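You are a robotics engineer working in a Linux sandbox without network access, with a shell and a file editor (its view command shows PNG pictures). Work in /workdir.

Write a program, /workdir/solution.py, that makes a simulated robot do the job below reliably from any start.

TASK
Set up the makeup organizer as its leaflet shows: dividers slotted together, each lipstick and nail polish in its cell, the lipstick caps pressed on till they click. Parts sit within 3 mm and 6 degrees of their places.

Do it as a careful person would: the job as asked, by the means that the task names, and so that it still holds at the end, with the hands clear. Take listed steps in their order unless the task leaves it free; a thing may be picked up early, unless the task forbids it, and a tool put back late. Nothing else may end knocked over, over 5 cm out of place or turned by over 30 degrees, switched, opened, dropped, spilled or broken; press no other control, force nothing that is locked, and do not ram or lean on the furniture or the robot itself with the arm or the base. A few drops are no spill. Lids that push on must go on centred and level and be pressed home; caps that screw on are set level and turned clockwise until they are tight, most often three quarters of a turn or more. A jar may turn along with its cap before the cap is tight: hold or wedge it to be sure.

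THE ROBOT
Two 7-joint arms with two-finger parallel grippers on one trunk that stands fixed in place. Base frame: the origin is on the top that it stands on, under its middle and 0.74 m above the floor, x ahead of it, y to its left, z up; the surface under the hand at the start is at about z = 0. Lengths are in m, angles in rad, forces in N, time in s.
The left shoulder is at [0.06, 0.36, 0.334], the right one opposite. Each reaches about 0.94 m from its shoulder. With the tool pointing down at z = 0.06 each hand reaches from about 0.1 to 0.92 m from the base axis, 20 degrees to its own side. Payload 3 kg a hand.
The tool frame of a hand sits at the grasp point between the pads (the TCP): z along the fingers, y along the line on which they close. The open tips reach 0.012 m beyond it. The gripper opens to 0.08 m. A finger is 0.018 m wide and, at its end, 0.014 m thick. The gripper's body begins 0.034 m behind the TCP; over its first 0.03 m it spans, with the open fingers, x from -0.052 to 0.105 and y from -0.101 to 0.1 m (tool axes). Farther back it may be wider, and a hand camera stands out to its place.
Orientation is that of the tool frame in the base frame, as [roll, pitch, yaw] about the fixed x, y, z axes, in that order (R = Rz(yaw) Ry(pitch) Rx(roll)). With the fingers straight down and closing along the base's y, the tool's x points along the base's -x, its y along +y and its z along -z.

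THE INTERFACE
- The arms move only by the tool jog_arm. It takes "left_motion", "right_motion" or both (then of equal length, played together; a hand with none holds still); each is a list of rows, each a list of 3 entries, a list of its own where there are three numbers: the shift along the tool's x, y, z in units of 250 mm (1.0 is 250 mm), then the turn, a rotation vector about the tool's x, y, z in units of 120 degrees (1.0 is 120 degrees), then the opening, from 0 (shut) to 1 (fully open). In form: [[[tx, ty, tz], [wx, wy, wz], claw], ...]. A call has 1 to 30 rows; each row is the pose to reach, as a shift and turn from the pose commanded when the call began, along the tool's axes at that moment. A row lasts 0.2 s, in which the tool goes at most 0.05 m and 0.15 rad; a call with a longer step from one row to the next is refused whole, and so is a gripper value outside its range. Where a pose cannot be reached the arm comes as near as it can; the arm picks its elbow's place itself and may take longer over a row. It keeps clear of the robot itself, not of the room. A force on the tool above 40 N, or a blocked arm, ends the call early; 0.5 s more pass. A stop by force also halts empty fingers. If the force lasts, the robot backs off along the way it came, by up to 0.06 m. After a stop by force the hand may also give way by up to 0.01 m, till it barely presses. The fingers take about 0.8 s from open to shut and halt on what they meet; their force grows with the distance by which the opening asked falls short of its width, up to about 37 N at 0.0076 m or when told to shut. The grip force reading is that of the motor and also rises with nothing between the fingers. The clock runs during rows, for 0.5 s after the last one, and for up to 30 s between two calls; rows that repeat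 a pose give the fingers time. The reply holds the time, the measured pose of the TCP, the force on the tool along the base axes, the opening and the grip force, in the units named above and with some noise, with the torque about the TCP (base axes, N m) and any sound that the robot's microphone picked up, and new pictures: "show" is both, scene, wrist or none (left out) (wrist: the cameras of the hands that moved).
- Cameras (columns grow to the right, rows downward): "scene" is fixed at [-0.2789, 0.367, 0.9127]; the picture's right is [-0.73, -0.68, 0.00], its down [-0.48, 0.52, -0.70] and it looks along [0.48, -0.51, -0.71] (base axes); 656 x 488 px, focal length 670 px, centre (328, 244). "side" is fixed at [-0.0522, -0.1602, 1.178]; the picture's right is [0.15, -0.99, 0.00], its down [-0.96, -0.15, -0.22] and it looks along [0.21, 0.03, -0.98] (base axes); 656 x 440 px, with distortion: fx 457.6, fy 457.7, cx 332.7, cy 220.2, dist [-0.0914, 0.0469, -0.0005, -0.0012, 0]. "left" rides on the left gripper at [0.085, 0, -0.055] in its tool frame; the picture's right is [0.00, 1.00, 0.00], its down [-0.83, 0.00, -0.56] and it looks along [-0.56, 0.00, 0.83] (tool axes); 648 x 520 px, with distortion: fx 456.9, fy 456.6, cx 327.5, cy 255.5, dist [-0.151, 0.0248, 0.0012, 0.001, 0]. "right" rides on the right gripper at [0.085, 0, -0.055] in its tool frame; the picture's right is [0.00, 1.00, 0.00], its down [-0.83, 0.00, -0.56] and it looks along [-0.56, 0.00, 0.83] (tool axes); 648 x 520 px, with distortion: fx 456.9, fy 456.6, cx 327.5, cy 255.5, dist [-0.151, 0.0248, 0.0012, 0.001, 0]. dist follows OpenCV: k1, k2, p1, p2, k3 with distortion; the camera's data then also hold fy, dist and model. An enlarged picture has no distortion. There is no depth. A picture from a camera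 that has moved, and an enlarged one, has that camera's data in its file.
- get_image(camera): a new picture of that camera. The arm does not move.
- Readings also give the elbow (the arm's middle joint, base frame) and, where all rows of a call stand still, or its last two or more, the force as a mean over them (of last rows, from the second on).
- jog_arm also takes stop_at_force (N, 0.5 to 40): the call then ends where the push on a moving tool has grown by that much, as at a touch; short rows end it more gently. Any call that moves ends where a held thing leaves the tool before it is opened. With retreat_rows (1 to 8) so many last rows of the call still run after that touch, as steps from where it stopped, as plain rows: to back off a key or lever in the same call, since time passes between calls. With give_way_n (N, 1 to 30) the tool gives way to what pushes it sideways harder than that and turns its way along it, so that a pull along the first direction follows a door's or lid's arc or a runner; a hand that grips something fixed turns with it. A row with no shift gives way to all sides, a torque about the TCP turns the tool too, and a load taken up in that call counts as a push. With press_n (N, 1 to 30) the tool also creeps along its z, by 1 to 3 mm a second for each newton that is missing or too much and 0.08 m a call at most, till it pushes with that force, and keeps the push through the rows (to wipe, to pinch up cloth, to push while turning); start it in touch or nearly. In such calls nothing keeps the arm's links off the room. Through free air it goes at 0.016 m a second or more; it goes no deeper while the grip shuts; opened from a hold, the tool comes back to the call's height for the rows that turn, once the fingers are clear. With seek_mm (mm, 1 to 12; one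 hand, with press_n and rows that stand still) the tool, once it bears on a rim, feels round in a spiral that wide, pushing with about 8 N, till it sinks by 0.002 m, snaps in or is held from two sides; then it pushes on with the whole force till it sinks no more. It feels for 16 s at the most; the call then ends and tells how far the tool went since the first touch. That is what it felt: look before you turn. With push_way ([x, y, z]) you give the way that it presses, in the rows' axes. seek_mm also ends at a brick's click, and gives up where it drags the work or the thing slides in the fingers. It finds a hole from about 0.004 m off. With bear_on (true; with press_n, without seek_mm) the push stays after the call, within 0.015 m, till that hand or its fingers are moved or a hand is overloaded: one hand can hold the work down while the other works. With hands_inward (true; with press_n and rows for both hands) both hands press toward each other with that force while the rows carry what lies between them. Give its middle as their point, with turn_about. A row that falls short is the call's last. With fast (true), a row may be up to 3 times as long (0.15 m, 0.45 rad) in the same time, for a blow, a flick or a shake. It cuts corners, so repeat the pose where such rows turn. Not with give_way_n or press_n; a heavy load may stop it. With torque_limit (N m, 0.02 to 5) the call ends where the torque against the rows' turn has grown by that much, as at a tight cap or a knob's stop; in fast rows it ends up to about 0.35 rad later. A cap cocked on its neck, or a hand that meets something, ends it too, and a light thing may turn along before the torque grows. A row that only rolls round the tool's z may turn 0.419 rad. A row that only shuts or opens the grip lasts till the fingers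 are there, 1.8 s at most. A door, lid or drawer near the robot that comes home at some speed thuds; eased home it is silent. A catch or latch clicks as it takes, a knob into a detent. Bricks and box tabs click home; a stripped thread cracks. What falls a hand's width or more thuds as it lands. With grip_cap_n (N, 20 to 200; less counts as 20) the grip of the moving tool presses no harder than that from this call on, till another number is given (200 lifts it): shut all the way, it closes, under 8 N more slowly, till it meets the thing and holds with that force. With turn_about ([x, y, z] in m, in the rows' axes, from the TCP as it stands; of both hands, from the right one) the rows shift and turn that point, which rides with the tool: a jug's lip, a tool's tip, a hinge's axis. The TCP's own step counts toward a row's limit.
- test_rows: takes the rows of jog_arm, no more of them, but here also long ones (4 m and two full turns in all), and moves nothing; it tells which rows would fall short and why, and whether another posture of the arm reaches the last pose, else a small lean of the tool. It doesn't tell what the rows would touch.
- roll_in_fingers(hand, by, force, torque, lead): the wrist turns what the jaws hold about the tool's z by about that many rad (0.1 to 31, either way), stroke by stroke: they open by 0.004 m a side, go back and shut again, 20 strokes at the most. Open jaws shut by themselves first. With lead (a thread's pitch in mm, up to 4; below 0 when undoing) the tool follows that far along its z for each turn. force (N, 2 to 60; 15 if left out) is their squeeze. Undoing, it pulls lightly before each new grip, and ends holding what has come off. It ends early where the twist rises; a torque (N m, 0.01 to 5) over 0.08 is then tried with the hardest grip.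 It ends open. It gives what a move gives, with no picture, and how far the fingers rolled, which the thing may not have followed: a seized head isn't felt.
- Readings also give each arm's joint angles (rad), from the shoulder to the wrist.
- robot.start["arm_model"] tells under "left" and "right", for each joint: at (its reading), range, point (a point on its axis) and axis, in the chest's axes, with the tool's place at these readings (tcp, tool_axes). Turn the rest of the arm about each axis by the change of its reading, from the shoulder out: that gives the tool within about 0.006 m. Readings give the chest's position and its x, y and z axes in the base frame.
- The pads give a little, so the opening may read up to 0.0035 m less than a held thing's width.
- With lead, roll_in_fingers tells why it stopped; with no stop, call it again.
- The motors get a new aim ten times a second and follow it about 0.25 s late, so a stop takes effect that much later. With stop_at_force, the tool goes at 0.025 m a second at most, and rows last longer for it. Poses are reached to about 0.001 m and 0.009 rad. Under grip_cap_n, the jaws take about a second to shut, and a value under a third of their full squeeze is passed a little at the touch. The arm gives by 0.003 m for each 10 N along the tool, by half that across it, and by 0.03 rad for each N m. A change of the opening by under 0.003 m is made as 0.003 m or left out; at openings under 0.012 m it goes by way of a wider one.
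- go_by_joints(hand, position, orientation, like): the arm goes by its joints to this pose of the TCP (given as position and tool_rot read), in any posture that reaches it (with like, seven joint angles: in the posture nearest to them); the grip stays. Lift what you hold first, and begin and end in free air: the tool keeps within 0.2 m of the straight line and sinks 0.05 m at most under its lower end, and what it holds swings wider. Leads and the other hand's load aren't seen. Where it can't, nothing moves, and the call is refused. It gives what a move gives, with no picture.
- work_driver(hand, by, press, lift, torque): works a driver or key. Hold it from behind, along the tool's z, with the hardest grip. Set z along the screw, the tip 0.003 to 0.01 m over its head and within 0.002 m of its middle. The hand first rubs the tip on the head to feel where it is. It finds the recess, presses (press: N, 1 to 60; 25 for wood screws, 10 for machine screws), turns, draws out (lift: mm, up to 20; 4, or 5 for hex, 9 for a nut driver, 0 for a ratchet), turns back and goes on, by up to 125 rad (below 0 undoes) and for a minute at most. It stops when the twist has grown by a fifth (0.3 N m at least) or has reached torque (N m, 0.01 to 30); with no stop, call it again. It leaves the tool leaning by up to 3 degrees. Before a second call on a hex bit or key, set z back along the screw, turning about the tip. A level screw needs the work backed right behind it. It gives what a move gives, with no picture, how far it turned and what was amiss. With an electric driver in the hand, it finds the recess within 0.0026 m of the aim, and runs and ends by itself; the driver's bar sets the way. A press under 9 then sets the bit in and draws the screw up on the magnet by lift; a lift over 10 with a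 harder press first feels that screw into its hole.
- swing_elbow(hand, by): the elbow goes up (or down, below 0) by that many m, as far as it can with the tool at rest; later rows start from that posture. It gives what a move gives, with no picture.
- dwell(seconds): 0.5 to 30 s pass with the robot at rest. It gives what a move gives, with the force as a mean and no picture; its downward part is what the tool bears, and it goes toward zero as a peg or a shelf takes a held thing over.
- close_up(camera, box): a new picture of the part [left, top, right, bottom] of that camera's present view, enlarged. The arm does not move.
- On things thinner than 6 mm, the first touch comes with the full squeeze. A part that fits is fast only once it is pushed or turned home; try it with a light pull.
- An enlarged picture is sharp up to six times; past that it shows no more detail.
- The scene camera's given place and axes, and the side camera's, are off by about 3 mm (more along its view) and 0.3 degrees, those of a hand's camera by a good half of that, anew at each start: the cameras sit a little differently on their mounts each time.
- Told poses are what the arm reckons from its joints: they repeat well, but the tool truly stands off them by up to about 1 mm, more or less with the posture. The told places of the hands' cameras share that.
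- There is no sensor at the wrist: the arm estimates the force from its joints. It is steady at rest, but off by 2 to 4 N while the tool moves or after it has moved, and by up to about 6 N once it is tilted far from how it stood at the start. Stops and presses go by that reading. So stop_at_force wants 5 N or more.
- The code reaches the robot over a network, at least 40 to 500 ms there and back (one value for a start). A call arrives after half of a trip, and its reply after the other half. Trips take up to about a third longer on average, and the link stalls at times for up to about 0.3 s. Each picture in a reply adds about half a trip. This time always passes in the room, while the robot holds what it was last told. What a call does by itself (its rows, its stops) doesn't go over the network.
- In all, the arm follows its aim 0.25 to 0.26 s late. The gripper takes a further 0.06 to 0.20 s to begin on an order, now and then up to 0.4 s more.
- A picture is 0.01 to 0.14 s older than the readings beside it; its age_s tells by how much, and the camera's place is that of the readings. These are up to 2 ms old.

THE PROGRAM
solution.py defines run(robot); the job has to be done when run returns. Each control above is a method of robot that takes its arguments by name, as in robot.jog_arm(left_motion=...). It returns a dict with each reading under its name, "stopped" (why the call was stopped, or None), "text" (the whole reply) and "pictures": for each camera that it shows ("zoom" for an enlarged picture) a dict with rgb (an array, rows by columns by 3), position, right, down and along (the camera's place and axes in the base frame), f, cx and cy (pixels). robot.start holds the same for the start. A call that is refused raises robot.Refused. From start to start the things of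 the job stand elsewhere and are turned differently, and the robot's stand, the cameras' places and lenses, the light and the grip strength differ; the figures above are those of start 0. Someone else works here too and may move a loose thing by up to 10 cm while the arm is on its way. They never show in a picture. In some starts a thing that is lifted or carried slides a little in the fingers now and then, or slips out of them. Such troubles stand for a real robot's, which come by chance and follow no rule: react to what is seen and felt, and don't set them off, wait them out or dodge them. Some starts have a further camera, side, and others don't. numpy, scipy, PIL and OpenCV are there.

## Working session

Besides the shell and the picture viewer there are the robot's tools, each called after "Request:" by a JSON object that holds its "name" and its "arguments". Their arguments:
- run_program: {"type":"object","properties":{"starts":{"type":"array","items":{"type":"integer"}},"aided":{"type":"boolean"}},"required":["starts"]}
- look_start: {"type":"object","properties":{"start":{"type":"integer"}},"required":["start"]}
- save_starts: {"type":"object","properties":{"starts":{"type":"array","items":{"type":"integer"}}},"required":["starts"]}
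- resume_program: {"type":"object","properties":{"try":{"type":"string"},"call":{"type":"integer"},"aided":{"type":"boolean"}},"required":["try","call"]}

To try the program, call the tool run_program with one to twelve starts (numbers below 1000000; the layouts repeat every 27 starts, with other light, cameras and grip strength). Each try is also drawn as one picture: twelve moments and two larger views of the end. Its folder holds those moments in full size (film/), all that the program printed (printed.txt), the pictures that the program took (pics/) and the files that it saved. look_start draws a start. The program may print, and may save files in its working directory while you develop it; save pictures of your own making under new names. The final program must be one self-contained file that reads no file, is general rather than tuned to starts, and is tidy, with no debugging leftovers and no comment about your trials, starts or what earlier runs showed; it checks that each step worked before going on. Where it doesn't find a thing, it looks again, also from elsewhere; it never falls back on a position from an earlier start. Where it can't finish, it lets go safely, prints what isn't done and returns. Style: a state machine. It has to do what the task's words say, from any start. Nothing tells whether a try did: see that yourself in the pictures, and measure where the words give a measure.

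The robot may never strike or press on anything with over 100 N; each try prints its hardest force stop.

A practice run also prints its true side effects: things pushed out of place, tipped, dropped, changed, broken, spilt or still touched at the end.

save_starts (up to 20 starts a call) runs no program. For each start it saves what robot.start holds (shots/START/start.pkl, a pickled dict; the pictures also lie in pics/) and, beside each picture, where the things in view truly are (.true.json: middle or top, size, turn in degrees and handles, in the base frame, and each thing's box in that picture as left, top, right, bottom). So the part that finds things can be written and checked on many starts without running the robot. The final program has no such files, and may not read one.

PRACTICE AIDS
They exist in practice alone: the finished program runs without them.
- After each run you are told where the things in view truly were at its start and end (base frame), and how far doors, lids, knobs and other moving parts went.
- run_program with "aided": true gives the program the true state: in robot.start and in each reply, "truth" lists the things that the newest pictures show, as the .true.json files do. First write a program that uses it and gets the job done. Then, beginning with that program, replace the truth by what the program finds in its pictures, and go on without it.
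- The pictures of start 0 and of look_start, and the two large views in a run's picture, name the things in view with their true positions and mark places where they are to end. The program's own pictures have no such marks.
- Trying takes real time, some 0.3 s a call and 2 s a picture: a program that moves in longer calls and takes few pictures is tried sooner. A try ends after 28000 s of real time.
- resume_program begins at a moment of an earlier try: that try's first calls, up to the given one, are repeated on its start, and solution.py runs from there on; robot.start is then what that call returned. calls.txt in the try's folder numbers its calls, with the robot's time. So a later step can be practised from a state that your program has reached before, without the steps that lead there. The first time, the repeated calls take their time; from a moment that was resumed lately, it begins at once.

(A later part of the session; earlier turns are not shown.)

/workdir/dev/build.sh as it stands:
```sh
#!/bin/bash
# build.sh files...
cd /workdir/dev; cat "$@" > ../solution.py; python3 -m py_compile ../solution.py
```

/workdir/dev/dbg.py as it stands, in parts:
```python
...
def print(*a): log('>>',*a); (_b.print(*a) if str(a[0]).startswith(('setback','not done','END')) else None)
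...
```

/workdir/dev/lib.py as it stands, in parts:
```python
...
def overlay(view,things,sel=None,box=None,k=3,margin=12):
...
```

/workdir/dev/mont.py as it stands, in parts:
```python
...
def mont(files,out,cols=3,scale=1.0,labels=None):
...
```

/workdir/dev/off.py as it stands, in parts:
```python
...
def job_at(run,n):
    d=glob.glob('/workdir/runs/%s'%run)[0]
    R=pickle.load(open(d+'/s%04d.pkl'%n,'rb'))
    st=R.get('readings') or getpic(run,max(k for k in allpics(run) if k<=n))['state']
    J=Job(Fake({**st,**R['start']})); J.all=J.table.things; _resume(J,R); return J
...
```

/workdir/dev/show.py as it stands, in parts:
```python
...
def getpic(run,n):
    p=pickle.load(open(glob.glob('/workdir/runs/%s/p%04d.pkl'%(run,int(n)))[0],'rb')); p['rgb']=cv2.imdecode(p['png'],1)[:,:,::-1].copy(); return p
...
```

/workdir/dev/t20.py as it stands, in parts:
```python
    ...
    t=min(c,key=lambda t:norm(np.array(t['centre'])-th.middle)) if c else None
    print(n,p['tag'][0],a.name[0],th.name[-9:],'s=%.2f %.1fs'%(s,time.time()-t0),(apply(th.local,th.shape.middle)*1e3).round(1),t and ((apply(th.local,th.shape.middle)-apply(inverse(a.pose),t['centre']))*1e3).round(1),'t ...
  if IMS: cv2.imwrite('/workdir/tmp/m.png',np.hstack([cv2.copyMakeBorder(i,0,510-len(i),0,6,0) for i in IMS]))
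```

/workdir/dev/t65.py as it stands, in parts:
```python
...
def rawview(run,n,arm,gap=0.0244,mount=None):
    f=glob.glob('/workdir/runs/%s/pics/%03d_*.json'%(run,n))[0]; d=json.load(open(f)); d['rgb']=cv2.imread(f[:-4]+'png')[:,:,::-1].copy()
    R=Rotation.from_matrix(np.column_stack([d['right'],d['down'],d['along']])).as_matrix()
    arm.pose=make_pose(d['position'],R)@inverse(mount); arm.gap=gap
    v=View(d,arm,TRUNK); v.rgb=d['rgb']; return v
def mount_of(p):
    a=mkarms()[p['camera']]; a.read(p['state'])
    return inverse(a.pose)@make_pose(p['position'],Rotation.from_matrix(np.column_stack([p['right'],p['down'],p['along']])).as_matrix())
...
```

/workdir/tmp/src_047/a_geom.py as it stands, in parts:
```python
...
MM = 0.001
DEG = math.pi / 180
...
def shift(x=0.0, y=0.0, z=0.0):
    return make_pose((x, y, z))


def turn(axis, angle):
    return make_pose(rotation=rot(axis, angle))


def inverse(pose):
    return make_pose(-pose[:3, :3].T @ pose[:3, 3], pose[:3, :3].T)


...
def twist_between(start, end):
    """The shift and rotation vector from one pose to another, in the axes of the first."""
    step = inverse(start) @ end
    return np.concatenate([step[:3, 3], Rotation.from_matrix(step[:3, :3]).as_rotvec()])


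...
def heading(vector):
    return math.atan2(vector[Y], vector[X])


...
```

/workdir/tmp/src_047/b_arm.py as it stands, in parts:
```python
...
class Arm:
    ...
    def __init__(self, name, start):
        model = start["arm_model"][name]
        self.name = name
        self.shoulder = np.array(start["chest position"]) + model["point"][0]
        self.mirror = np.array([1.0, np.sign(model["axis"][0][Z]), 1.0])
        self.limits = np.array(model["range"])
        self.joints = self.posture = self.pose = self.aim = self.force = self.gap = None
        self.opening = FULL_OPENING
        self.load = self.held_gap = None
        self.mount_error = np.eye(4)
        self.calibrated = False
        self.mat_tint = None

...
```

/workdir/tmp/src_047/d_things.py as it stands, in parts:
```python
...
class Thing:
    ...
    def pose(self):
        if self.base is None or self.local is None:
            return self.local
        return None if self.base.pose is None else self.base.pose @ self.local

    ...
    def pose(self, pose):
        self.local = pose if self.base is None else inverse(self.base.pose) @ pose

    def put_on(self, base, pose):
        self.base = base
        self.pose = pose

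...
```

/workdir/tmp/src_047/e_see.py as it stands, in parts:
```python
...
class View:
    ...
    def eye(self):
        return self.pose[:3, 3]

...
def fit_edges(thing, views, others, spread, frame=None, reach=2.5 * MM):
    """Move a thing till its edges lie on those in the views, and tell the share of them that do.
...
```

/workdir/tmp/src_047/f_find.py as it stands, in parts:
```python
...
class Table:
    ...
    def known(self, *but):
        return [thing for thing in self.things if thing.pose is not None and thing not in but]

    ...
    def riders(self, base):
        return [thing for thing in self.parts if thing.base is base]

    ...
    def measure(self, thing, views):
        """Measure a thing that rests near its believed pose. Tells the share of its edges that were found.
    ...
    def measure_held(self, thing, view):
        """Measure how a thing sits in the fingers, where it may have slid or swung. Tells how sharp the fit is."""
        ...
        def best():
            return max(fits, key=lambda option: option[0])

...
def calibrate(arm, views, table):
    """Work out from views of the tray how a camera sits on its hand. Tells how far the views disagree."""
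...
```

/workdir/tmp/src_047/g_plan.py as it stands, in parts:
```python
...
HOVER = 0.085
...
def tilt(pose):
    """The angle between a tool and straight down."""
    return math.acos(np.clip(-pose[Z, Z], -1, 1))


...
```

```bash
cd /workdir/runs/047_start257; python3 - <<'E'
import cv2,numpy as np
ns=[932,960,974,988,1002,1017,1031,1045,1053]
t=[]
for n in ns:
    im=cv2.resize(cv2.imread('pics/%d_zoom.png'%n),(486,390),interpolation=cv2.INTER_AREA); cv2.putText(im,str(n),(4,20),0,0.7,(0,255,255),2); t.append(im)
cv2.imwrite('/workdir/tmp/m2.png',np.vstack([np.hstack(t[k:k+3]) for k in (0,3,6)]))
E
cat /workdir/dev/t65.py | head -40; cat /workdir/dev/resume.py
```

```text
from t32 import *
import json
def rawview(run,n,arm,gap=0.0244,mount=None):
    f=glob.glob('/workdir/runs/%s/pics/%03d_*.json'%(run,n))[0]; d=json.load(open(f)); d['rgb']=cv2.imread(f[:-4]+'png')[:,:,::-1].copy()
    R=Rotation.from_matrix(np.column_stack([d['right'],d['down'],d['along']])).as_matrix()
    arm.pose=make_pose(d['position'],R)@inverse(mount); arm.gap=gap
    v=View(d,arm,TRUNK); v.rgb=d['rgb']; return v
def mount_of(p):
    a=mkarms()[p['camera']]; a.read(p['state'])
    return inverse(a.pose)@make_pose(p['position'],Rotation.from_matrix(np.column_stack([p['right'],p['down'],p['along']])).as_matrix())
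def go(check,ins,show=False):
    J=job_at('046_start243',824); T=J.table; arm=J.driver.arms[0]; M=mount_of(getpic('046_start243',825))
    pl=[p for p in J.places if p.name=='pink nail polish'][0]; pink=pl.parts[0]
    V=lambda n:rawview('045_start243',n,arm,mount=M)
    st=lambda:'%s %.0f'%(((pink.local-pl.local)[:3,3]*1e3).round(1),pl.miss(pink)[1]/DEG)
    out=[];ims=[]
    if check:
        v=V(check); J.confirm(T.tray,[v]); s=T.measure(pink,[v]); s2=T.measure(pink,[V(check+1)]); out.append('check %.2f %.2f %s tray %s'%(s,s2,st(),(T.tray.middle*1e3).round(1)))
    for n in ins:
        vs=[V(n+k) for k in range(3)]; J.confirm(T.tray,vs[:1]); J.confirm(T.tray,vs)
        for part in T.riders(T.tray):
            if part is pink:
                b=part.local; s0=fit_edges(part,showing(part,vs[1:]),T.known(part),IN_TRAY,reach=1*MM); part.local=b
                s=T.measure(part,showing(part,vs[1:])); part.local=b
            J.confirm(part,showing(part,vs[1:]))
        out.append('%d tight %.2f %.2f %s tray %s'%(n,s0,s,st(),(T.tray.middle*1e3).round(1)))
        ims.append(overlay(vs[1],[pink,T.tray],box=(0,0,648,520),k=1.1))
    print(*out,sep='\n     ')
    return ims
if __name__=='__main__':
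    ims=[]
    for c,i in ((None,(1001,1005)),(1075,(1078,1083)),(1155,(1158,1163)),(1233,(1236,1241)),(1310,(1313,1318)),(1388,(1391,1396))): ims+=go(c,i)
    mont(ims[:4],'/workdir/tmp/m.png',2,1,['']*4)
# resume.py RUN N [state] [extra.py]: build a dev solution that goes on from call N of that run
import sys,glob,pickle,base64,os
run,n=sys.argv[1],int(sys.argv[2]); R=pickle.load(open(glob.glob('/workdir/runs/%s/s%04d.pkl'%(run,n))[0],'rb')); R['n']=n
if len(sys.argv)>3 and sys.argv[3]!='-': R['state']=sys.argv[3]
open('/workdir/tmp/res.py','w').write('\nimport base64\nRESUME=pickle.loads(base64.b64decode(%r))\n'%base64.b64encode(pickle.dumps(R)))
os.system('./build.sh src/*.py dbg.py ../tmp/res.py '+' '.join(sys.argv[4:])); print(R['state'])
```

View /workdir/tmp/m2.png

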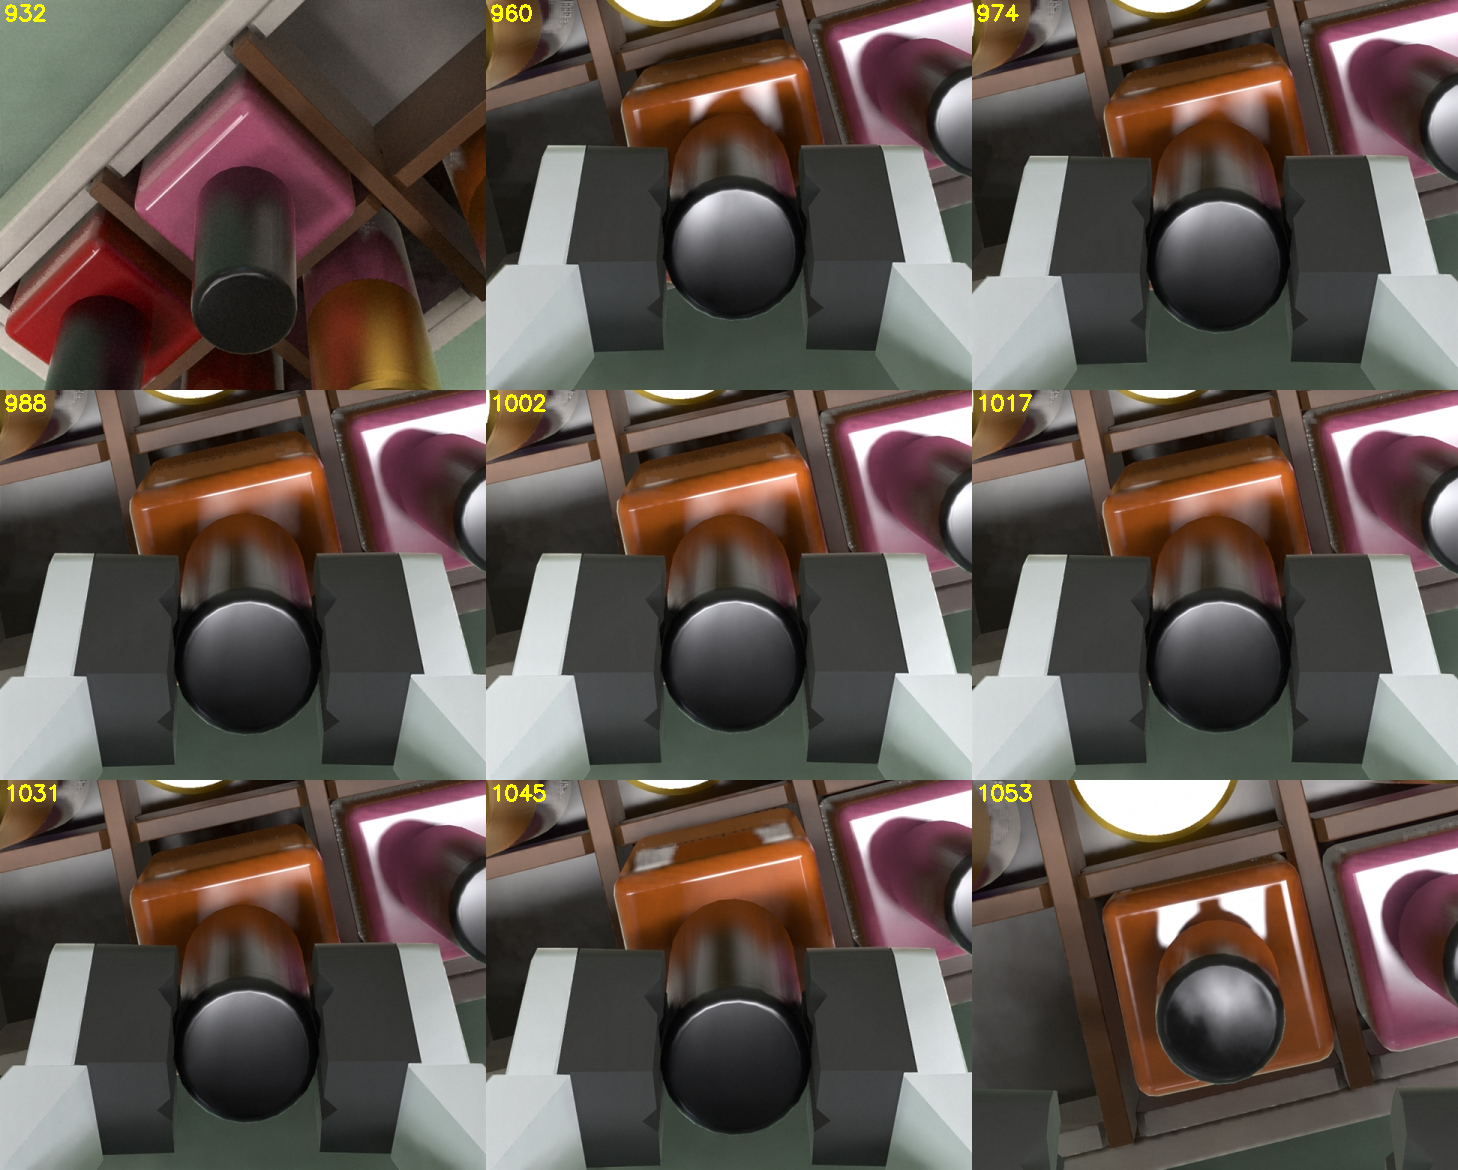

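```bash
cd /workdir; sed -n 1312,1500p solution.py; grep -n "^def calibrate" -A48 solution.py
```

```text
        keep = best.reshape(-1, 8).argmax(1) + np.arange(0, len(best), 8)
        places, turns, best = places[keep], turns[keep], best[keep]
    return [make_pose(places[k], turns[k]) @ shift(*-thing.shape.middle) for k in np.argsort(-best)]


# ---------------------------------------------------------------- finding the things

ON_TABLE = (4 * MM, 4 * MM, 0.6 * MM, 0.2 * DEG, 0.2 * DEG, 4 * DEG)
IN_TRAY = (0.45 * MM, 0.45 * MM, 0.3 * MM, 0.2 * DEG, 0.2 * DEG, 0.7 * DEG)
UNMOVED = (1 * MM, 1 * MM, 0.6 * MM, 0.2 * DEG, 0.2 * DEG, 0.6 * DEG)
PROPPED = (1 * MM, 0.4 * MM, 1.5 * MM, 0.3 * DEG, 2 * DEG, 0.5 * DEG)
FALLEN = np.repeat([3 * MM, 5 * DEG], 3)
SEATED = (2 * MM, 2 * MM, 1 * MM, 0.2 * DEG, 0.2 * DEG, 2 * DEG)
UNCALIBRATED = np.repeat([5 * MM, 1 * DEG], 3)
CLEAR_LIKENESS, FAIR_LIKENESS, POOR_LIKENESS = 0.6, 0.33, 0.1
SHARP_FIT, FAIR_FIT, LEAST_FALLEN_FIT = 0.72, 0.42, 0.75
FULL_VIEW = 0.7
IN_HAND = (0.3 * MM, 0.4 * MM, 0.3 * MM, 0.3 * DEG, 0.25 * DEG)
SLID = (2.5 * MM, 0.4 * MM, 2.5 * MM, 0.3 * DEG, 0.3 * DEG)
SWUNG = (1 * MM, 0.4 * MM, 1 * MM, 0.3 * DEG, 1 * DEG)
LEAST_SLIDE = 2 * MM
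# How a held thing may have moved: how unlikely that is, the slide down and across, and the swing.
SLIPS = sorted((0.012 * (slide + abs(across)) + 0.006 * abs(swing), slide * MM, across * MM, swing * DEG)
               for slide in (0, 2.5, 5, 7.5, 10, 13, 16) for across in (0, -2.5, 2.5, -5, 5)
               for swing in (0, -3, 3, -6, 6, -10, 10, -15, 15, -20, 20) if abs(across) < 5 or not swing)
WORK_SPACE = ((-0.45, -0.85), (0.69, 0.9))
WALL_MARGIN = 10 * MM
RACK_SLOTS = [shift(y=y * MM, z=SEAT[RACK]) for y in (60, 20, -20, -60)]


def showing(thing, views):
    """The views that hold some of a thing, those with the most of it first."""
    counts = [view.shows(thing.skin[::7]).sum() for view in views]
    return [views[k] for k in np.argsort(counts, kind="stable")[::-1] if counts[k]]


class Table:
    """Everything on the table, kept up to date with the pictures."""

    def __init__(self):
        self.low, self.high = np.array(WORK_SPACE)
        self.leaflet, self.tray, self.rack = Thing(LEAFLET), Thing(TRAY), Thing(RACK)
        self.tray_shift = np.zeros(3)
        dividers = [Thing(LONG), Thing(SHORT), Thing(SHORT), Thing(SHORT)]
        for divider, slot in zip(dividers, RACK_SLOTS):
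            divider.base, divider.local = self.rack, slot
        self.parts = dividers + [Thing(kind, None if kind == CAP else colour)
                                 for kind in (POLISH, LIPSTICK, CAP) for colour in COLOURS]

    @property
    def things(self):
        return [self.leaflet, self.tray, self.rack] + self.parts

    def known(self, *but):
        return [thing for thing in self.things if thing.pose is not None and thing not in but]

    def lost(self):
        return [thing for thing in self.things if thing.local is None]

    def riders(self, base):
        return [thing for thing in self.parts if thing.base is base]

    def strays(self):
        """The parts that are seen to first: loose dividers, and whatever has fallen onto the tray."""
        return [part for part in self.parts if part.base is None and (
            part.is_divider or self.tray.distance(part.skin * (1, 1, 0) + 0.01 * UP).min() == 0)]

    def inside(self, points):
        """How far points are from the edge of the work space."""
        return np.minimum(points[..., :2] - self.low, self.high - points[..., :2]).min(-1)

    def find_wall(self, views):
        """Let the work space reach as far ahead as the mat does, which ends at the wall."""
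        xs, ys = np.arange(0.55, 0.9, 2 * MM), np.arange(-0.75, 0.5, 0.02)
        points, votes = np.array([(x, y, 0) for x in xs for y in ys]), 0
        for view in views:
            bare = view.shows(points) & (cast_all(self.known(), view.eye, unit(points - view.eye))[1] == MAT)
            votes += (bare * (view.share(MAT, view.project(points)) - 0.5)).reshape(len(xs), -1).sum(1)
        if np.sum(votes) and np.cumsum(votes).max() > 50:
            self.high[X] = xs[np.cumsum(votes).argmax()] - WALL_MARGIN

    def update(self, views):
        """Check all that is believed against new views, and look for what has been moved or has come into view."""
        unseen = [thing for thing in self.known() if thing.base is None and not self.review(thing, views)]
        for thing in self.lost():
            if thing.last_seen is None or thing.kind in SEAT:
                self.find(thing, views)
        for thing in unseen:
            if thing in self.parts:
                self.find_moved(thing, views)

    def review(self, thing, views):
        """Follow a thing that is not quite where it was, or give it up for lost. Tells whether it was seen.

        Only views from above count, since walls that are seen from low down take on the colour of the mat.
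        """
        views = [view for view in showing(thing, views) if unit(view.eye - thing.middle)[Z] > 0.3]
        likeness, sights = judge(thing, views, self.known(thing))
        if sights < 0.4:
            return sights > 0.1 and likeness > FAIR_LIKENESS
        if likeness < FAIR_LIKENESS:
            believed = thing.pose
            better, sights = self.settle(thing, views, 8 * MM)
            if better < max(FAIR_LIKENESS, likeness + 0.15) or sights < 0.4:
                thing.pose = believed
                if likeness < POOR_LIKENESS and thing is not self.leaflet:
                    thing.lose()
        return thing.pose is not None

    def measure(self, thing, views):
        """Measure a thing that rests near its believed pose. Tells the share of its edges that were found.

        The tray's edges look alike, so the less of it is in view, the better a fit has to be to shift it far.
        """
        thing.level()
        start, others, best = thing.pose, self.known(thing), (0.0, 0.0, thing.pose)
        if thing.base is self.tray and views:
            support = fit_edges(thing, views, others, IN_TRAY, reach=1 * MM)
            thing.pose = thing.pose if thing.is_round else start
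            best = (support + 0.15, support, thing.pose)
            if thing.is_divider or support > (0.62 if thing.is_round else 0.5):
                return support
        if thing is self.tray and views:
            unseen = FULL_VIEW - np.any([view.shows(thing.skin[::7]) for view in views], 0).mean()
            if unseen > 0:
                support = fit_edges(thing, views, others, UNMOVED, reach=1.5 * MM)
                best = (support + unseen, support, thing.pose)
        reach = max(2.5 * MM, 0.04 * thing.shape.radius)
        for x, y in ((0, 0), (0, 1), (0, -1), (1, 0), (-1, 0)) if views else ():
            thing.pose = shift(*rot(Z, heading(start[:3, X])) @ (x * reach, y * reach, 0)) @ start
            support = fit_edges(thing, views, others, ON_TABLE, reach=reach)
            best = max(best, (support - 0.04 * abs(x + y), support, thing.pose), key=lambda fit: fit[0])
            if best[0] > SHARP_FIT:
                break
        _, support, thing.pose = best
        return support

    def measure_held(self, thing, view):
        """Measure how a thing sits in the fingers, where it may have slid or swung. Tells how sharp the fit is."""
        tool, others, hold = thing.base.pose, self.known(thing), thing.hold
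        frame = tool @ turn(Y, math.atan2(hold[X, Z], hold[Z, Z]))
        down = -tool[Z, :3] * (1, 0, 1)
        hangs = thing.stands and thing.kind in (LIPSTICK, POLISH)

        def fit(start, spread, reach):
            thing.local = start
            spin = (0.4 if thing.is_divider else 2) * DEG
            return fit_edges(thing, [view], others, (*spread, spin), frame, reach), thing.local

        support, steady = fit(hold, IN_HAND, 1 * MM)
        best = (support + 0.08, support, steady)
        support, local = fit(steady, SLID, 1 * MM)
        if norm((local - hold)[::2, 3]) > LEAST_SLIDE and support > best[1] - 0.03 and not thing.is_divider:
            best = (support, support, local)
        for doubt, slide, across, swing in SLIPS if thing.is_divider or best[1] < SHARP_FIT else ():
            if best[0] < 0.88 - doubt and not (hangs and swing):
                move = shift(*down * slide + np.cross(down, (0, across, 0))) @ turn(Y, swing)
                support, local = fit(move @ hold, SWUNG if swing or thing.is_divider else SLID, 1.5 * MM)
                best = max(best, (support - doubt, support, local), key=lambda option: option[0])
        _, support, thing.local = best
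        if thing.local is not steady:
            thing.hold = thing.local
        return support

    def measure_seating(self, divider, seat, views):
        """Find from side views how high each end of a divider stands over its seat. Tells how sharp the fit is."""
        others, half = self.known(divider), divider.shape.bounds[1, X]
        divider.pose = seat
        support = fit_edges(divider, views, others, IN_TRAY, reach=1 * MM)
        best = (support + 0.1, support, seat)
        for first, second in itertools.product(np.arange(0, 29, 4) * MM, repeat=2):
            if best[0] > 0.85:
                break
            divider.pose = seat @ shift(z=(first + second) / 2) @ turn(Y, math.asin((first - second) / (2 * half)))
            support = fit_edges(divider, views, others, PROPPED, divider.pose, 1.5 * MM)
            best = max(best, (support, support, divider.pose), key=lambda fit: fit[0])
        _, support, divider.pose = best
        return support

    def find_mouth(self, cap, view):
        """Turn a cap's pose the right way round: its open end is a dark disc in a bright ring."""
        length = cap.shape.bounds[1, Z]
        facing = unit(view.eye - cap.middle) @ cap.pose[:3, Z]
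        rings = apply(cap.pose @ shift(z=length * (facing > 0)),
                      np.multiply.outer((2 * MM, 4 * MM, 6 * MM, 10.3 * MM), rot(Z, CIRCLE)[..., X]))
        ways = rings[-1] - view.eye
        in_sight = view.shows(rings[-1]) & (cast_all(self.known(cap), view.eye, unit(ways))[0] > norm(ways) - 3 * MM)
        if abs(facing) > 0.35 and in_sight.mean() > 0.8:
            light = sample(view.tones, view.project(rings))[..., 0] ** 2
1634:def calibrate(arm, views, table):
1635-    """Work out from views of the tray how a camera sits on its hand. Tells how far the views disagree."""
1636-    tray, others = table.tray, table.known(table.tray)
1637-    tray.level()
1638-    for reach in (5 * MM, 2 * MM):
1639-        start, frame = tray.pose, shift(*tray.middle)
1640-        weights = np.concatenate([MOUNT_SPREAD, (0.01, 0.01, 0.4 * MM, 0.1 * DEG, 0.1 * DEG, 5 * DEG)]) ** -2
1641-        normal, push = np.diag(weights), -weights * np.r_[twist_between(np.eye(4), arm.mount_error), np.zeros(6)]
1642-        sightings = []
1643-        for view in views:
1644-            tray.pose = start
1645-            if fit_edges(tray, [view], others, UNCALIBRATED, reach=reach) > 0.4:
1646-                seen = twist_between(frame, tray.pose @ inverse(start) @ frame)
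1647-                weight = np.linalg.inv(tray.covariance + np.diag(POSTURE_SPREAD ** 2))
1648-                slope = np.hstack([-adjoint(inverse(frame) @ view.pose), np.eye(6)])
1649-                normal, push = normal + slope.T @ weight @ slope, push + slope.T @ weight @ seen
1650-                sightings.append((slope, seen))
1651-        errors = np.linalg.solve(normal, push)
1652-        arm.mount_error = arm.mount_error @ twist_pose(errors[:6])
1653-        tray.pose = frame @ twist_pose(errors[6:]) @ inverse(frame) @ start
1654-    if len(sightings) < max(4, len(views) - 1):
1655-        return np.inf
1656-    return max(norm((slope @ errors - seen)[:2]) for slope, seen in sightings)
1657-
1658-
1659-# ---------------------------------------------------------------- where the parts belong, and how to get them there
1660-
1661-COLUMNS = dict(zip(COLOURS, (-60, -20, 20, 60)))
1662-CAP_SEAT, CAP_LOOSE = 35.8 * MM, 10 * MM
1663-# A hand that leans more than the second angle hides the lipstick under the cap from its own camera.
1664-MOST_TILT, MOST_CAP_TILT, MOST_DIVIDER_TILT = 62 * DEG, 54 * DEG, 40 * DEG
1665-# A polish that stands in its cell has less play than the task allows, and less than a picture can tell.
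1666-TOLERANCE = {LONG: (2.2 * MM, 3 * DEG), SHORT: (2.2 * MM, 4 * DEG), LIPSTICK: (2.3 * MM, 4 * DEG),
1667-             POLISH: (5 * MM, 5 * DEG), CAP: (9 * MM, 10 * DEG)}
1668-
1669-
1670-class Place:
1671-    """A place in the tray, whose label is at -y. A cap's place is on the lipstick in that cell."""
1672-
1673-    def __init__(self, table, kind, colour, x, y, yaws):
1674-        self.table, self.kind, self.colour = table, kind, colour
1675-        self.local, self.yaws = shift(x * MM, y * MM, SEAT[TRAY]), yaws
1676-        self.parts = [part for part in table.parts if part.kind == kind and part.colour in (None, colour)]
1677-        self.lipstick = next((part for part in table.parts
1678-                              if kind == CAP and (part.kind, part.colour) == (LIPSTICK, colour)), None)
1679-        self.release_height = CAP_LOOSE if kind == CAP else 0
1680-        self.most_tilt = {CAP: MOST_CAP_TILT, LONG: MOST_DIVIDER_TILT, SHORT: MOST_DIVIDER_TILT}.get(kind, MOST_TILT)
1681-        self.name = "cap of the " + self.lipstick.name if kind == CAP else self.parts[0].name
1682-
```

```bash
cd /workdir; ls runs/047_start257/pics/*.png | sed 's/.*\///' | sort -n | head -30 | tr '\n' ' '; echo; grep -n "^def fit_edges" -A75 solution.py; grep -n "def overlay" -A14 dev/*.py | head -40
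```

```text
000_left.png 000_right.png 000_scene.png 000_side.png 007_left.png 009_left.png 013_left.png 022_right.png 026_right.png 029_right.png 036_right.png 038_right.png 043_right.png 047_right.png 050_right.png 054_right.png 058_right.png 066_left.png 070_left.png 073_left.png 077_left.png 079_left.png 083_left.png 087_left.png 097_right.png 098_zoom.png 102_right.png 103_zoom.png 117_left.png 121_left.png 
1146:def fit_edges(thing, views, others, spread, frame=None, reach=2.5 * MM):
1147-    """Move a thing till its edges lie on those in the views, and tell the share of them that do.
1148-
1149-    The spread says how far it may be off along and about the frame's axes. A seventh number lets the whole outline
1150-    swell or shrink a little, so that its blur is not taken for distance. The thing keeps how sure the six are.
1151-    """
1152-    frame = shift(*thing.middle) if frame is None else frame
1153-    start = inverse(frame) @ thing.pose
1154-    spread, twist = np.append(spread, SWELLING), np.zeros(6)
1155-    pixel = min(view.pixel_size(thing.middle) for view in views)
1156-    for search in (max(reach / pixel, 3), 3):
1157-        outlines = [Outline(thing, view, others, search * pixel / view.pixel_size(thing.middle)) for view in views]
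1158-        outlines = [outline for outline in outlines if len(outline.points) > 5]
1159-        if not outlines:
1160-            return 0.0
1161-        nudged = [frame @ twist_pose(twist + step) @ start for step in 1e-5 * np.eye(6)]
1162-        slopes = [np.column_stack([outline.travel(pose) / 1e-5 for pose in nudged] + [outline.swelling])
1163-                  for outline in outlines]
1164-        change = np.zeros(7)
1165-        for width in np.repeat(np.geomspace(search / 2, 1.0, 6), 3):
1166-            information, push = np.diag(spread ** -2), -(np.append(twist, 0) + change) / spread ** 2
1167-            for outline, slope in zip(outlines, slopes):
1168-                way, weight = outline.pull(slope @ change, width)
1169-                weighted = slope.T * weight * outline.trust
1170-                information += weighted @ slope
1171-                push += weighted @ way
1172-            change += np.linalg.solve(information, push) * min(2.0, 1 + 1 / width ** 2)
1173-        twist += change[:6]
1174-        thing.pose = frame @ twist_pose(twist) @ start
1175-    thing.covariance = np.linalg.inv(information)[:6, :6]
1176-    support = np.concatenate([outline.support(slope @ change) for outline, slope in zip(outlines, slopes)])
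1177-    upright = np.concatenate([abs(outline.normals[:, X]) > 0.7 for outline in outlines])
1178-    weights = np.where(upright, *(min(1, 16 / max(1, these.sum())) for these in (upright, ~upright)))
1179-    return support @ weights / max(8, weights.sum())
1180-
1181-
1182-class Likeness:
1183-    """How much better a view's colours agree with a thing than with what lies behind it."""
1184-
1185-    def __init__(self, thing, view, others, grid):
1186-        self.view, self.main = view, thing.shape.materials[0]
1187-        eye, middle = view.eye, thing.middle
1188-        sideways = unit(np.cross(middle - eye, (0.8, 0.6, 0)))
1189-        steps = np.linspace(-1.2, 1.2, grid) * thing.shape.radius
1190-        points = middle + steps[:, None, None] * sideways + steps[:, None] * unit(np.cross(middle - eye, sideways))
1191-        rays = unit(points - eye).reshape(-1, 3)
1192-        depth, materials, _ = thing.cast(eye, rays)
1193-        inside = np.isfinite(depth)
1194-        around = cv2.erode(np.minimum(depth, 9).reshape(grid, grid), np.ones((grid // 20 * 2 + 1,) * 2)).ravel()
1195-        keep = around < 9
1196-        rays, inside, materials = rays[keep], inside[keep], materials[keep]
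1197-        depth = np.where(inside, depth[keep], around[keep])
1198-        depth_behind, behind, _ = cast_all(others, eye, rays)
1199-        stands_out = (behind != materials) & ~((behind == DARK_WOOD) & (materials == WOOD))
1200-        keep = np.where(inside, (depth < depth_behind + 1 * MM) & stands_out, behind == MAT)
1201-        self.whole = max(1, inside.sum())
1202-        self.points = (eye + rays * depth[:, None])[keep]
1203-        self.materials, self.behind = np.where(inside, materials, -1)[keep], behind[keep]
1204-
1205-    def scores(self, shifts=np.zeros((1, 3))):
1206-        """For each shift of the thing, the evidence for it and the most that there could be."""
1207-        view = self.view
1208-        points = self.points + shifts[:, None]
1209-        pixels = view.project(points)
1210-        shown = view.is_free(pixels, norm(points - view.eye))
1211-        evidence = np.zeros(shown.shape)
1212-        for material, behind in set(zip(self.materials, self.behind)):
1213-            these = (self.materials == material) & (self.behind == behind)
1214-            if material < 0:
1215-                evidence[:, these] = -view.share(self.main, pixels[:, these])
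1216-            else:
1217-                own = view.share(material, pixels[:, these])
1218-                bare = np.maximum(view.share(MAT, pixels[:, these]), view.share(behind, pixels[:, these]))
1219-                evidence[:, these] = 0.1 + 0.9 * own - 1.1 * (1 - own) * bare
1220-        return (evidence * shown).sum(1), shown[:, self.materials >= 0].sum(1)
1221-
dev/lib.py:27:def overlay(view,things,sel=None,box=None,k=3,margin=12):
dev/lib.py-28-    im=view.rgb[:,:,::-1].astype(np.uint8)
dev/lib.py-29-    os_=[Outline(t,view,[o for o in things if o is not t],2) for t in (sel or things)]
dev/lib.py-30-    if box is None:
dev/lib.py-31-        px=np.concatenate([o.pixels for o in os_]+[np.zeros((0,2))])
dev/lib.py-32-        if not len(px): return im
dev/lib.py-33-        lo=np.maximum(px.min(0)-margin,0).astype(int);hi=np.minimum(px.max(0)+margin,view.size).astype(int)
dev/lib.py-34-    else: lo,hi=np.array(box[:2]),np.array(box[2:])
dev/lib.py-35-    if k>20: k=k/(hi-lo).max()
dev/lib.py-36-    im=im[lo[1]:hi[1],lo[0]:hi[0]]; im=np.clip(im*(200/max(np.percentile(im,98),60)),0,255).astype(np.uint8)
dev/lib.py-37-    im=cv2.resize(im,None,fx=k,fy=k,interpolation=cv2.INTER_CUBIC)
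dev/lib.py-38-    for o in os_:
dev/lib.py-39-        s=o.support(np.zeros(len(o.points)))
dev/lib.py-40-        for p,v in zip(o.pixels,s):
dev/lib.py-41-            q=((p-lo+0.5)*k-0.5)*16
```

```bash
cd /workdir/dev; export OMP_NUM_THREADS=1; cat > t66.py <<'E'
from t65 import *
RUN='047_start257'
def setup():
    J=job_at('046_start243',824); T=J.table; arm=J.driver.arms[1]; M=mount_of(getpic('046_start243',825)); arm.mount_error=np.eye(4); arm.mat_tint=None if not hasattr(arm,'mat_tint') else arm.mat_tint
    V=lambda n,gap=0.0244:rawview(RUN,n,arm,gap,mount=M)
    T.tray.pose=shift(0.255,0.048,0)@turn(Z,89*DEG)
    T.leaflet.pose=shift(2,2,0); T.rack.pose=shift(2,1,0)
    parts=T.parts; T.parts=[]
    vs=[V(n,0.08) for n in (36,38,43,47,50,54,58)]
    print('cal',calibrate(arm,vs,T)*1e3,twist_between(np.eye(4),arm.mount_error)*np.repeat([1e3,1/DEG],3),T.tray.middle)
    T.parts=parts
    return J,T,arm,V
if __name__=='__main__':
    J,T,arm,V=setup()
    print([(p.name,p.base is T.tray) for p in T.parts])
    by={p.name:p for p in T.parts}; o=by['orange nail polish']; T.parts.remove(by['purple nail polish'])
    o.put_on(None,shift(0.286,-0.392,0)@turn(Z,178*DEG))
    for n in (938,942):
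        v=V(n,0.04); print(n,T.measure(o,[v]),o.middle*1e3,T.measure(o,[V(n+1,0.04)]),o.middle*1e3,heading(o.pose[:3,X])/DEG, 'tool',arm.pose[:3,3]*1e3,tilt(arm.pose)/DEG)
    for n in (949,954,959,966,969,973,980,983,987,1001,1016,1030,1044,1052):
        v=V(n,0.017); L=inverse(T.tray.pose)@arm.pose; print(n,'tool in tray',L[:3,3]*1e3,'tilt %.1f'%(tilt(arm.pose)/DEG),L[:3,Z])
E
./py t66.py
```

```text
cal 0.3359587040308353 [-0.366 -0.857 -1.916 -0.087  0.2    0.075] [0.254 0.05  0.017]
[('long divider', True), ('short divider', True), ('short divider', True), ('short divider', True), ('red nail polish', True), ('pink nail polish', True), ('orange nail polish', True), ('purple nail polish', True), ('red capped lipstick', True), ('pink capped lipstick', True), ('orange capped lipstick', True), ('purple capped lipstick', True)]
938 0.6547401816495088 [ 284.763 -390.29    35.412] 0.7380950549415878 [ 285.074 -390.305   35.482] 178.1650033486731 tool [ 284.885 -390.944  150.169] 37.661454657351875
942 0.7941050022332506 [ 284.513 -390.35    35.414] 0.6430379226591444 [ 284.717 -390.328   35.425] 178.05816641005458 tool [ 284.786 -391.48   100.273] 37.654433393548906
949 tool in tray [-439.891  -39.674  150.063] tilt 37.7 [ 0.166  0.592 -0.789]
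954 tool in tray [ 19.931  16.109 159.969] tilt 37.9 [-0.162 -0.59  -0.791]
959 tool in tray [ 20.028  15.709 108.754] tilt 38.0 [-0.167 -0.589 -0.791]
966 tool in tray [ 20.687  17.808 169.978] tilt 37.9 [-0.172 -0.587 -0.791]
969 tool in tray [ 20.69   17.325 158.866] tilt 37.9 [-0.172 -0.587 -0.791]
973 tool in tray [ 21.12   18.102 107.862] tilt 38.0 [-0.143 -0.595 -0.791]
980 tool in tray [ 20.894  19.352 170.537] tilt 37.7 [-0.147 -0.59  -0.794]
983 tool in tray [ 21.002  19.557 159.159] tilt 37.6 [-0.147 -0.589 -0.794]
987 tool in tray [ 21.187  18.779 107.538] tilt 37.7 [-0.137 -0.592 -0.794]
1001 tool in tray [ 21.118  19.016 107.782] tilt 37.6 [-0.128 -0.593 -0.795]
1016 tool in tray [ 20.834  19.438 107.496] tilt 37.6 [-0.127 -0.593 -0.795]
1030 tool in tray [ 20.419  19.405 107.687] tilt 37.6 [-0.127 -0.593 -0.795]
1044 tool in tray [ 21.384  19.03  109.301] tilt 38.1 [-0.151 -0.595 -0.79 ]
1052 tool in tray [ 20.559  16.36  170.603] tilt 37.9 [-0.145 -0.594 -0.792]
```

```bash
cd /workdir/dev; export OMP_NUM_THREADS=1; cat > /tmp/a.py <<'E'
from t66 import *
J,T,arm,V=setup()
by={p.name:p for p in T.parts}; o=by['orange nail polish']; T.parts.remove(by['purple nail polish'])
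o.put_on(None,shift(0.286,-0.392,0)@turn(Z,178*DEG))
for n in (938,942):
    v=V(n,0.04); T.measure(o,[v]);T.measure(o,[V(n+1,0.04)])
g=arm.pose.copy(); V(949); g=arm.pose.copy(); g[2,3]-=HOVER; print('grasp',g[:3,3],HOVER)
hold=inverse(g)@o.pose; o.base=arm; o.local=o.hold=hold; arm.load=o
tw=lambda L:(twist_between(np.eye(4),L@inverse(hold))*np.repeat([1e3,1/DEG],3)).round(1)
ims=[]; t0=T.tray.pose
for n in (950,955,960,967,970,974,981,984,988,995,998,1002,1009,1013,1017,1024,1027,1031,1038,1041,1045):
    if n in(955,960,970,974,984,988,998,1002,1013,1017,1027,1031,1041,1045): s0=T.measure(T.tray,[V(n-1,0.016)])
    v=V(n,0.016); s=T.measure_held(o,v); L=o.local
    foot=(inverse(T.tray.pose)@o.pose)[:3,3]*1e3
    if n in(950,960,988,1045): ims.append(overlay(v,[o,T.tray]+T.riders(T.tray),box=(0,0,648,520),k=1.1))
    frame=arm.pose@turn(Y,math.atan2(hold[X,Z],hold[Z,Z])); best=[]
    for sw in (-8,-4,0,4,8):
        o.local=turn(Y,sw*DEG)@hold; best.append((fit_edges(o,[v],T.known(o),(0.5*MM,0.4*MM,0.5*MM,0.3*DEG,3*DEG,2*DEG),frame,1.5*MM),o.local))
    b=max(best,key=lambda x:x[0]); o.local=b[1]; foot2=(inverse(T.tray.pose)@o.pose)[:3,3]*1e3; o.local=L
    print(n,'%.2f'%s,tw(L),foot.round(1),'| free swing %.2f'%b[0],tw(b[1]),foot2.round(1),'tray',((inverse(t0)@T.tray.pose)[:3,3]*1e3).round(1))
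mont(ims,'/workdir/tmp/m.png',2,1,['']*4)
E
./py /tmp/a.py
```

```text
cal 0.3359587040308353 [-0.366 -0.857 -1.916 -0.087  0.2    0.075] [0.254 0.05  0.017]
grasp [ 0.284 -0.391  0.065] 0.085
950 0.52 [-2.5 -0.2  6.2 -0.3 -0.2  0.3] [-439.   -38.8   78.7] | free swing 0.56 [ 0.3  0.1  0.3 -0.3 -4.9  0.3] [-440.6  -45.5   85.4] tray [0. 0. 0.]
955 0.58 [-2.3 -0.4  6.6 -1.6 -0.3  2.1] [19.1 15.4 88.6] | free swing 0.55 [ 0.1 -0.2  0.1  0.2  6.5 -0.1] [17.5  9.9 95.6] tray [-0.5  0.2 -0.2]
960 0.59 [-2.3 -0.4  6.6 -1.5 -0.3  2. ] [19.2 14.8 37.3] | free swing 0.55 [ 0.4  0.1  0.4 -0.9 -5.4  1.2] [20.7 22.2 44.1] tray [-0.5  0.1 -0. ]
967 0.62 [-2.1 -0.4  6.6 -1.1  0.1  1.9] [20.  16.7 98.4] | free swing 0.53 [ 0.4  0.2  0.4 -0.9 -4.8  1.1] [ 21.3  24.1 105.1] tray [-0.5  0.1 -0. ]
970 0.61 [-2.1 -0.3  6.7 -1.2  0.1  2. ] [19.7 16.5 87.5] | free swing 0.55 [ 0.4  0.2  0.4 -0.9 -4.8  1. ] [21.  23.9 94.2] tray [-0.4 -0.3 -0.1]
974 0.59 [-2.1 -0.4  6.7 -1.   0.1  1.7] [20.4 16.4 36.4] | free swing 0.55 [ 0.4  0.1  0.4 -0.9 -4.8  1.2] [21.4 23.8 43.1] tray [-0.5  0.1 -0.1]
981 0.54 [ 1.3 -0.2  4.8 -0.  -0.   0.2] [ 19.7  17.  102.6] | free swing 0.52 [ 0.3  0.2  0.4 -0.9 -4.   1.1] [ 21.1  24.9 105.7] tray [-0.5  0.1 -0.1]
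984 0.54 [ 1.3 -0.3  4.7  0.3  0.   0.1] [19.9 17.1 91.5] | free swing 0.55 [-0.1 -0.3 -0.2 -0.4  9.7  0.6] [18.  10.6 95.3] tray [-0.4  0.2 -0.2]
988 0.55 [ 1.4 -0.3  4.7  0.1 -0.   0.2] [19.9 16.4 39.8] | free swing 0.53 [ 0.3  0.1  0.4 -0.9 -4.   1.2] [21.1 24.4 42.8] tray [-0.3 -0.  -0.1]
995 0.61 [ 1.4 -0.1  4.8 -1.1  0.1  1.9] [ 18.9  15.4 102.1] | free swing 0.52 [ 0.3  0.2  0.4 -0.9 -4.1  1.1] [ 20.2  23.6 105.1] tray [-0.3 -0.  -0.1]
998 0.63 [ 1.4 -0.2  4.8 -0.9  0.1  1.6] [19.9 16.5 91. ] | free swing 0.52 [ 0.1 -0.3 -0.1 -0.9  9.2  1.1] [18.1 10.5 94.8] tray [-0.3 -0.  -0.2]
1002 0.62 [ 1.4 -0.2  4.8 -0.9  0.1  1.6] [20.3 16.4 39.9] | free swing 0.54 [ 0.3  0.2  0.4 -0.9 -4.1  1.1] [21.4 24.5 42.9] tray [-0.3  0.1 -0.1]
1009 0.62 [ 1.4 -0.1  4.8 -1.1  0.1  1.9] [ 18.5  16.8 101.8] | free swing 0.50 [ 0.4  0.2  0.4 -0.9 -4.1  1.1] [ 19.6  24.9 104.8] tray [-0.3  0.1 -0.1]
1013 0.63 [ 1.4 -0.2  4.8 -0.9  0.   1.6] [19.9 16.5 91.2] | free swing 0.54 [ 0.  -0.3 -0.1 -1.   9.2  1.2] [18.  10.5 95. ] tray [-0.5  0.1 -0.1]
1017 0.60 [ 1.4 -0.3  4.7 -0.6  0.   1.2] [20.1 16.9 39.6] | free swing 0.52 [ 0.3  0.2  0.4 -0.9 -4.1  1.1] [21.2 25.  42.6] tray [-0.4  0.1 -0. ]
1024 0.62 [ 1.4 -0.1  4.8 -1.1  0.   1.9] [ 20.9  16.7 102.6] | free swing 0.53 [-0.2 -0.3 -0.3 -1.3 10.   1.6] [ 19.1  10.  106.5] tray [-0.4  0.1 -0. ]
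1027 0.64 [ 1.4 -0.2  4.8 -1.1  0.   1.8] [20.2 16.6 91. ] | free swing 0.53 [ 0.  -0.3 -0.1 -1.1  9.3  1.3] [18.3 10.5 94.8] tray [-0.3  0.3  0. ]
1031 0.55 [ 1.3 -0.3  4.7 -0.3 -0.   0.7] [19.9 16.8 40. ] | free swing 0.53 [ 0.3  0.2  0.4 -0.9 -4.2  1.2] [21.  24.9 43.1] tray [-0.6  0.1 -0.1]
1038 0.45 [ 1.3 -0.3  4.7 -0.3 -0.   0.7] [ 20.8  19.2 102.8] | free swing 0.48 [ 0.3  0.2  0.2 -1.  -2.4  1.3] [ 21.5  25.5 105.8] tray [-0.6  0.1 -0.1]
1041 0.46 [ 1.4 -0.3  4.7 -0.5  0.   1. ] [19.2 16.4 93.9] | free swing 0.48 [ 0.2  0.3  0.3 -0.9 -2.4  1.1] [20.  22.8 96.8] tray [-0.4  0.2 -0.3]
1045 0.51 [ 1.3 -0.3  4.7 -0.5 -0.   0.9] [20.  16.2 41.6] | free swing 0.54 [ 0.2  0.1  0.2 -1.  -2.4  1.4] [21.1 22.5 44.6] tray [-0.4  0.  -0.1]
```

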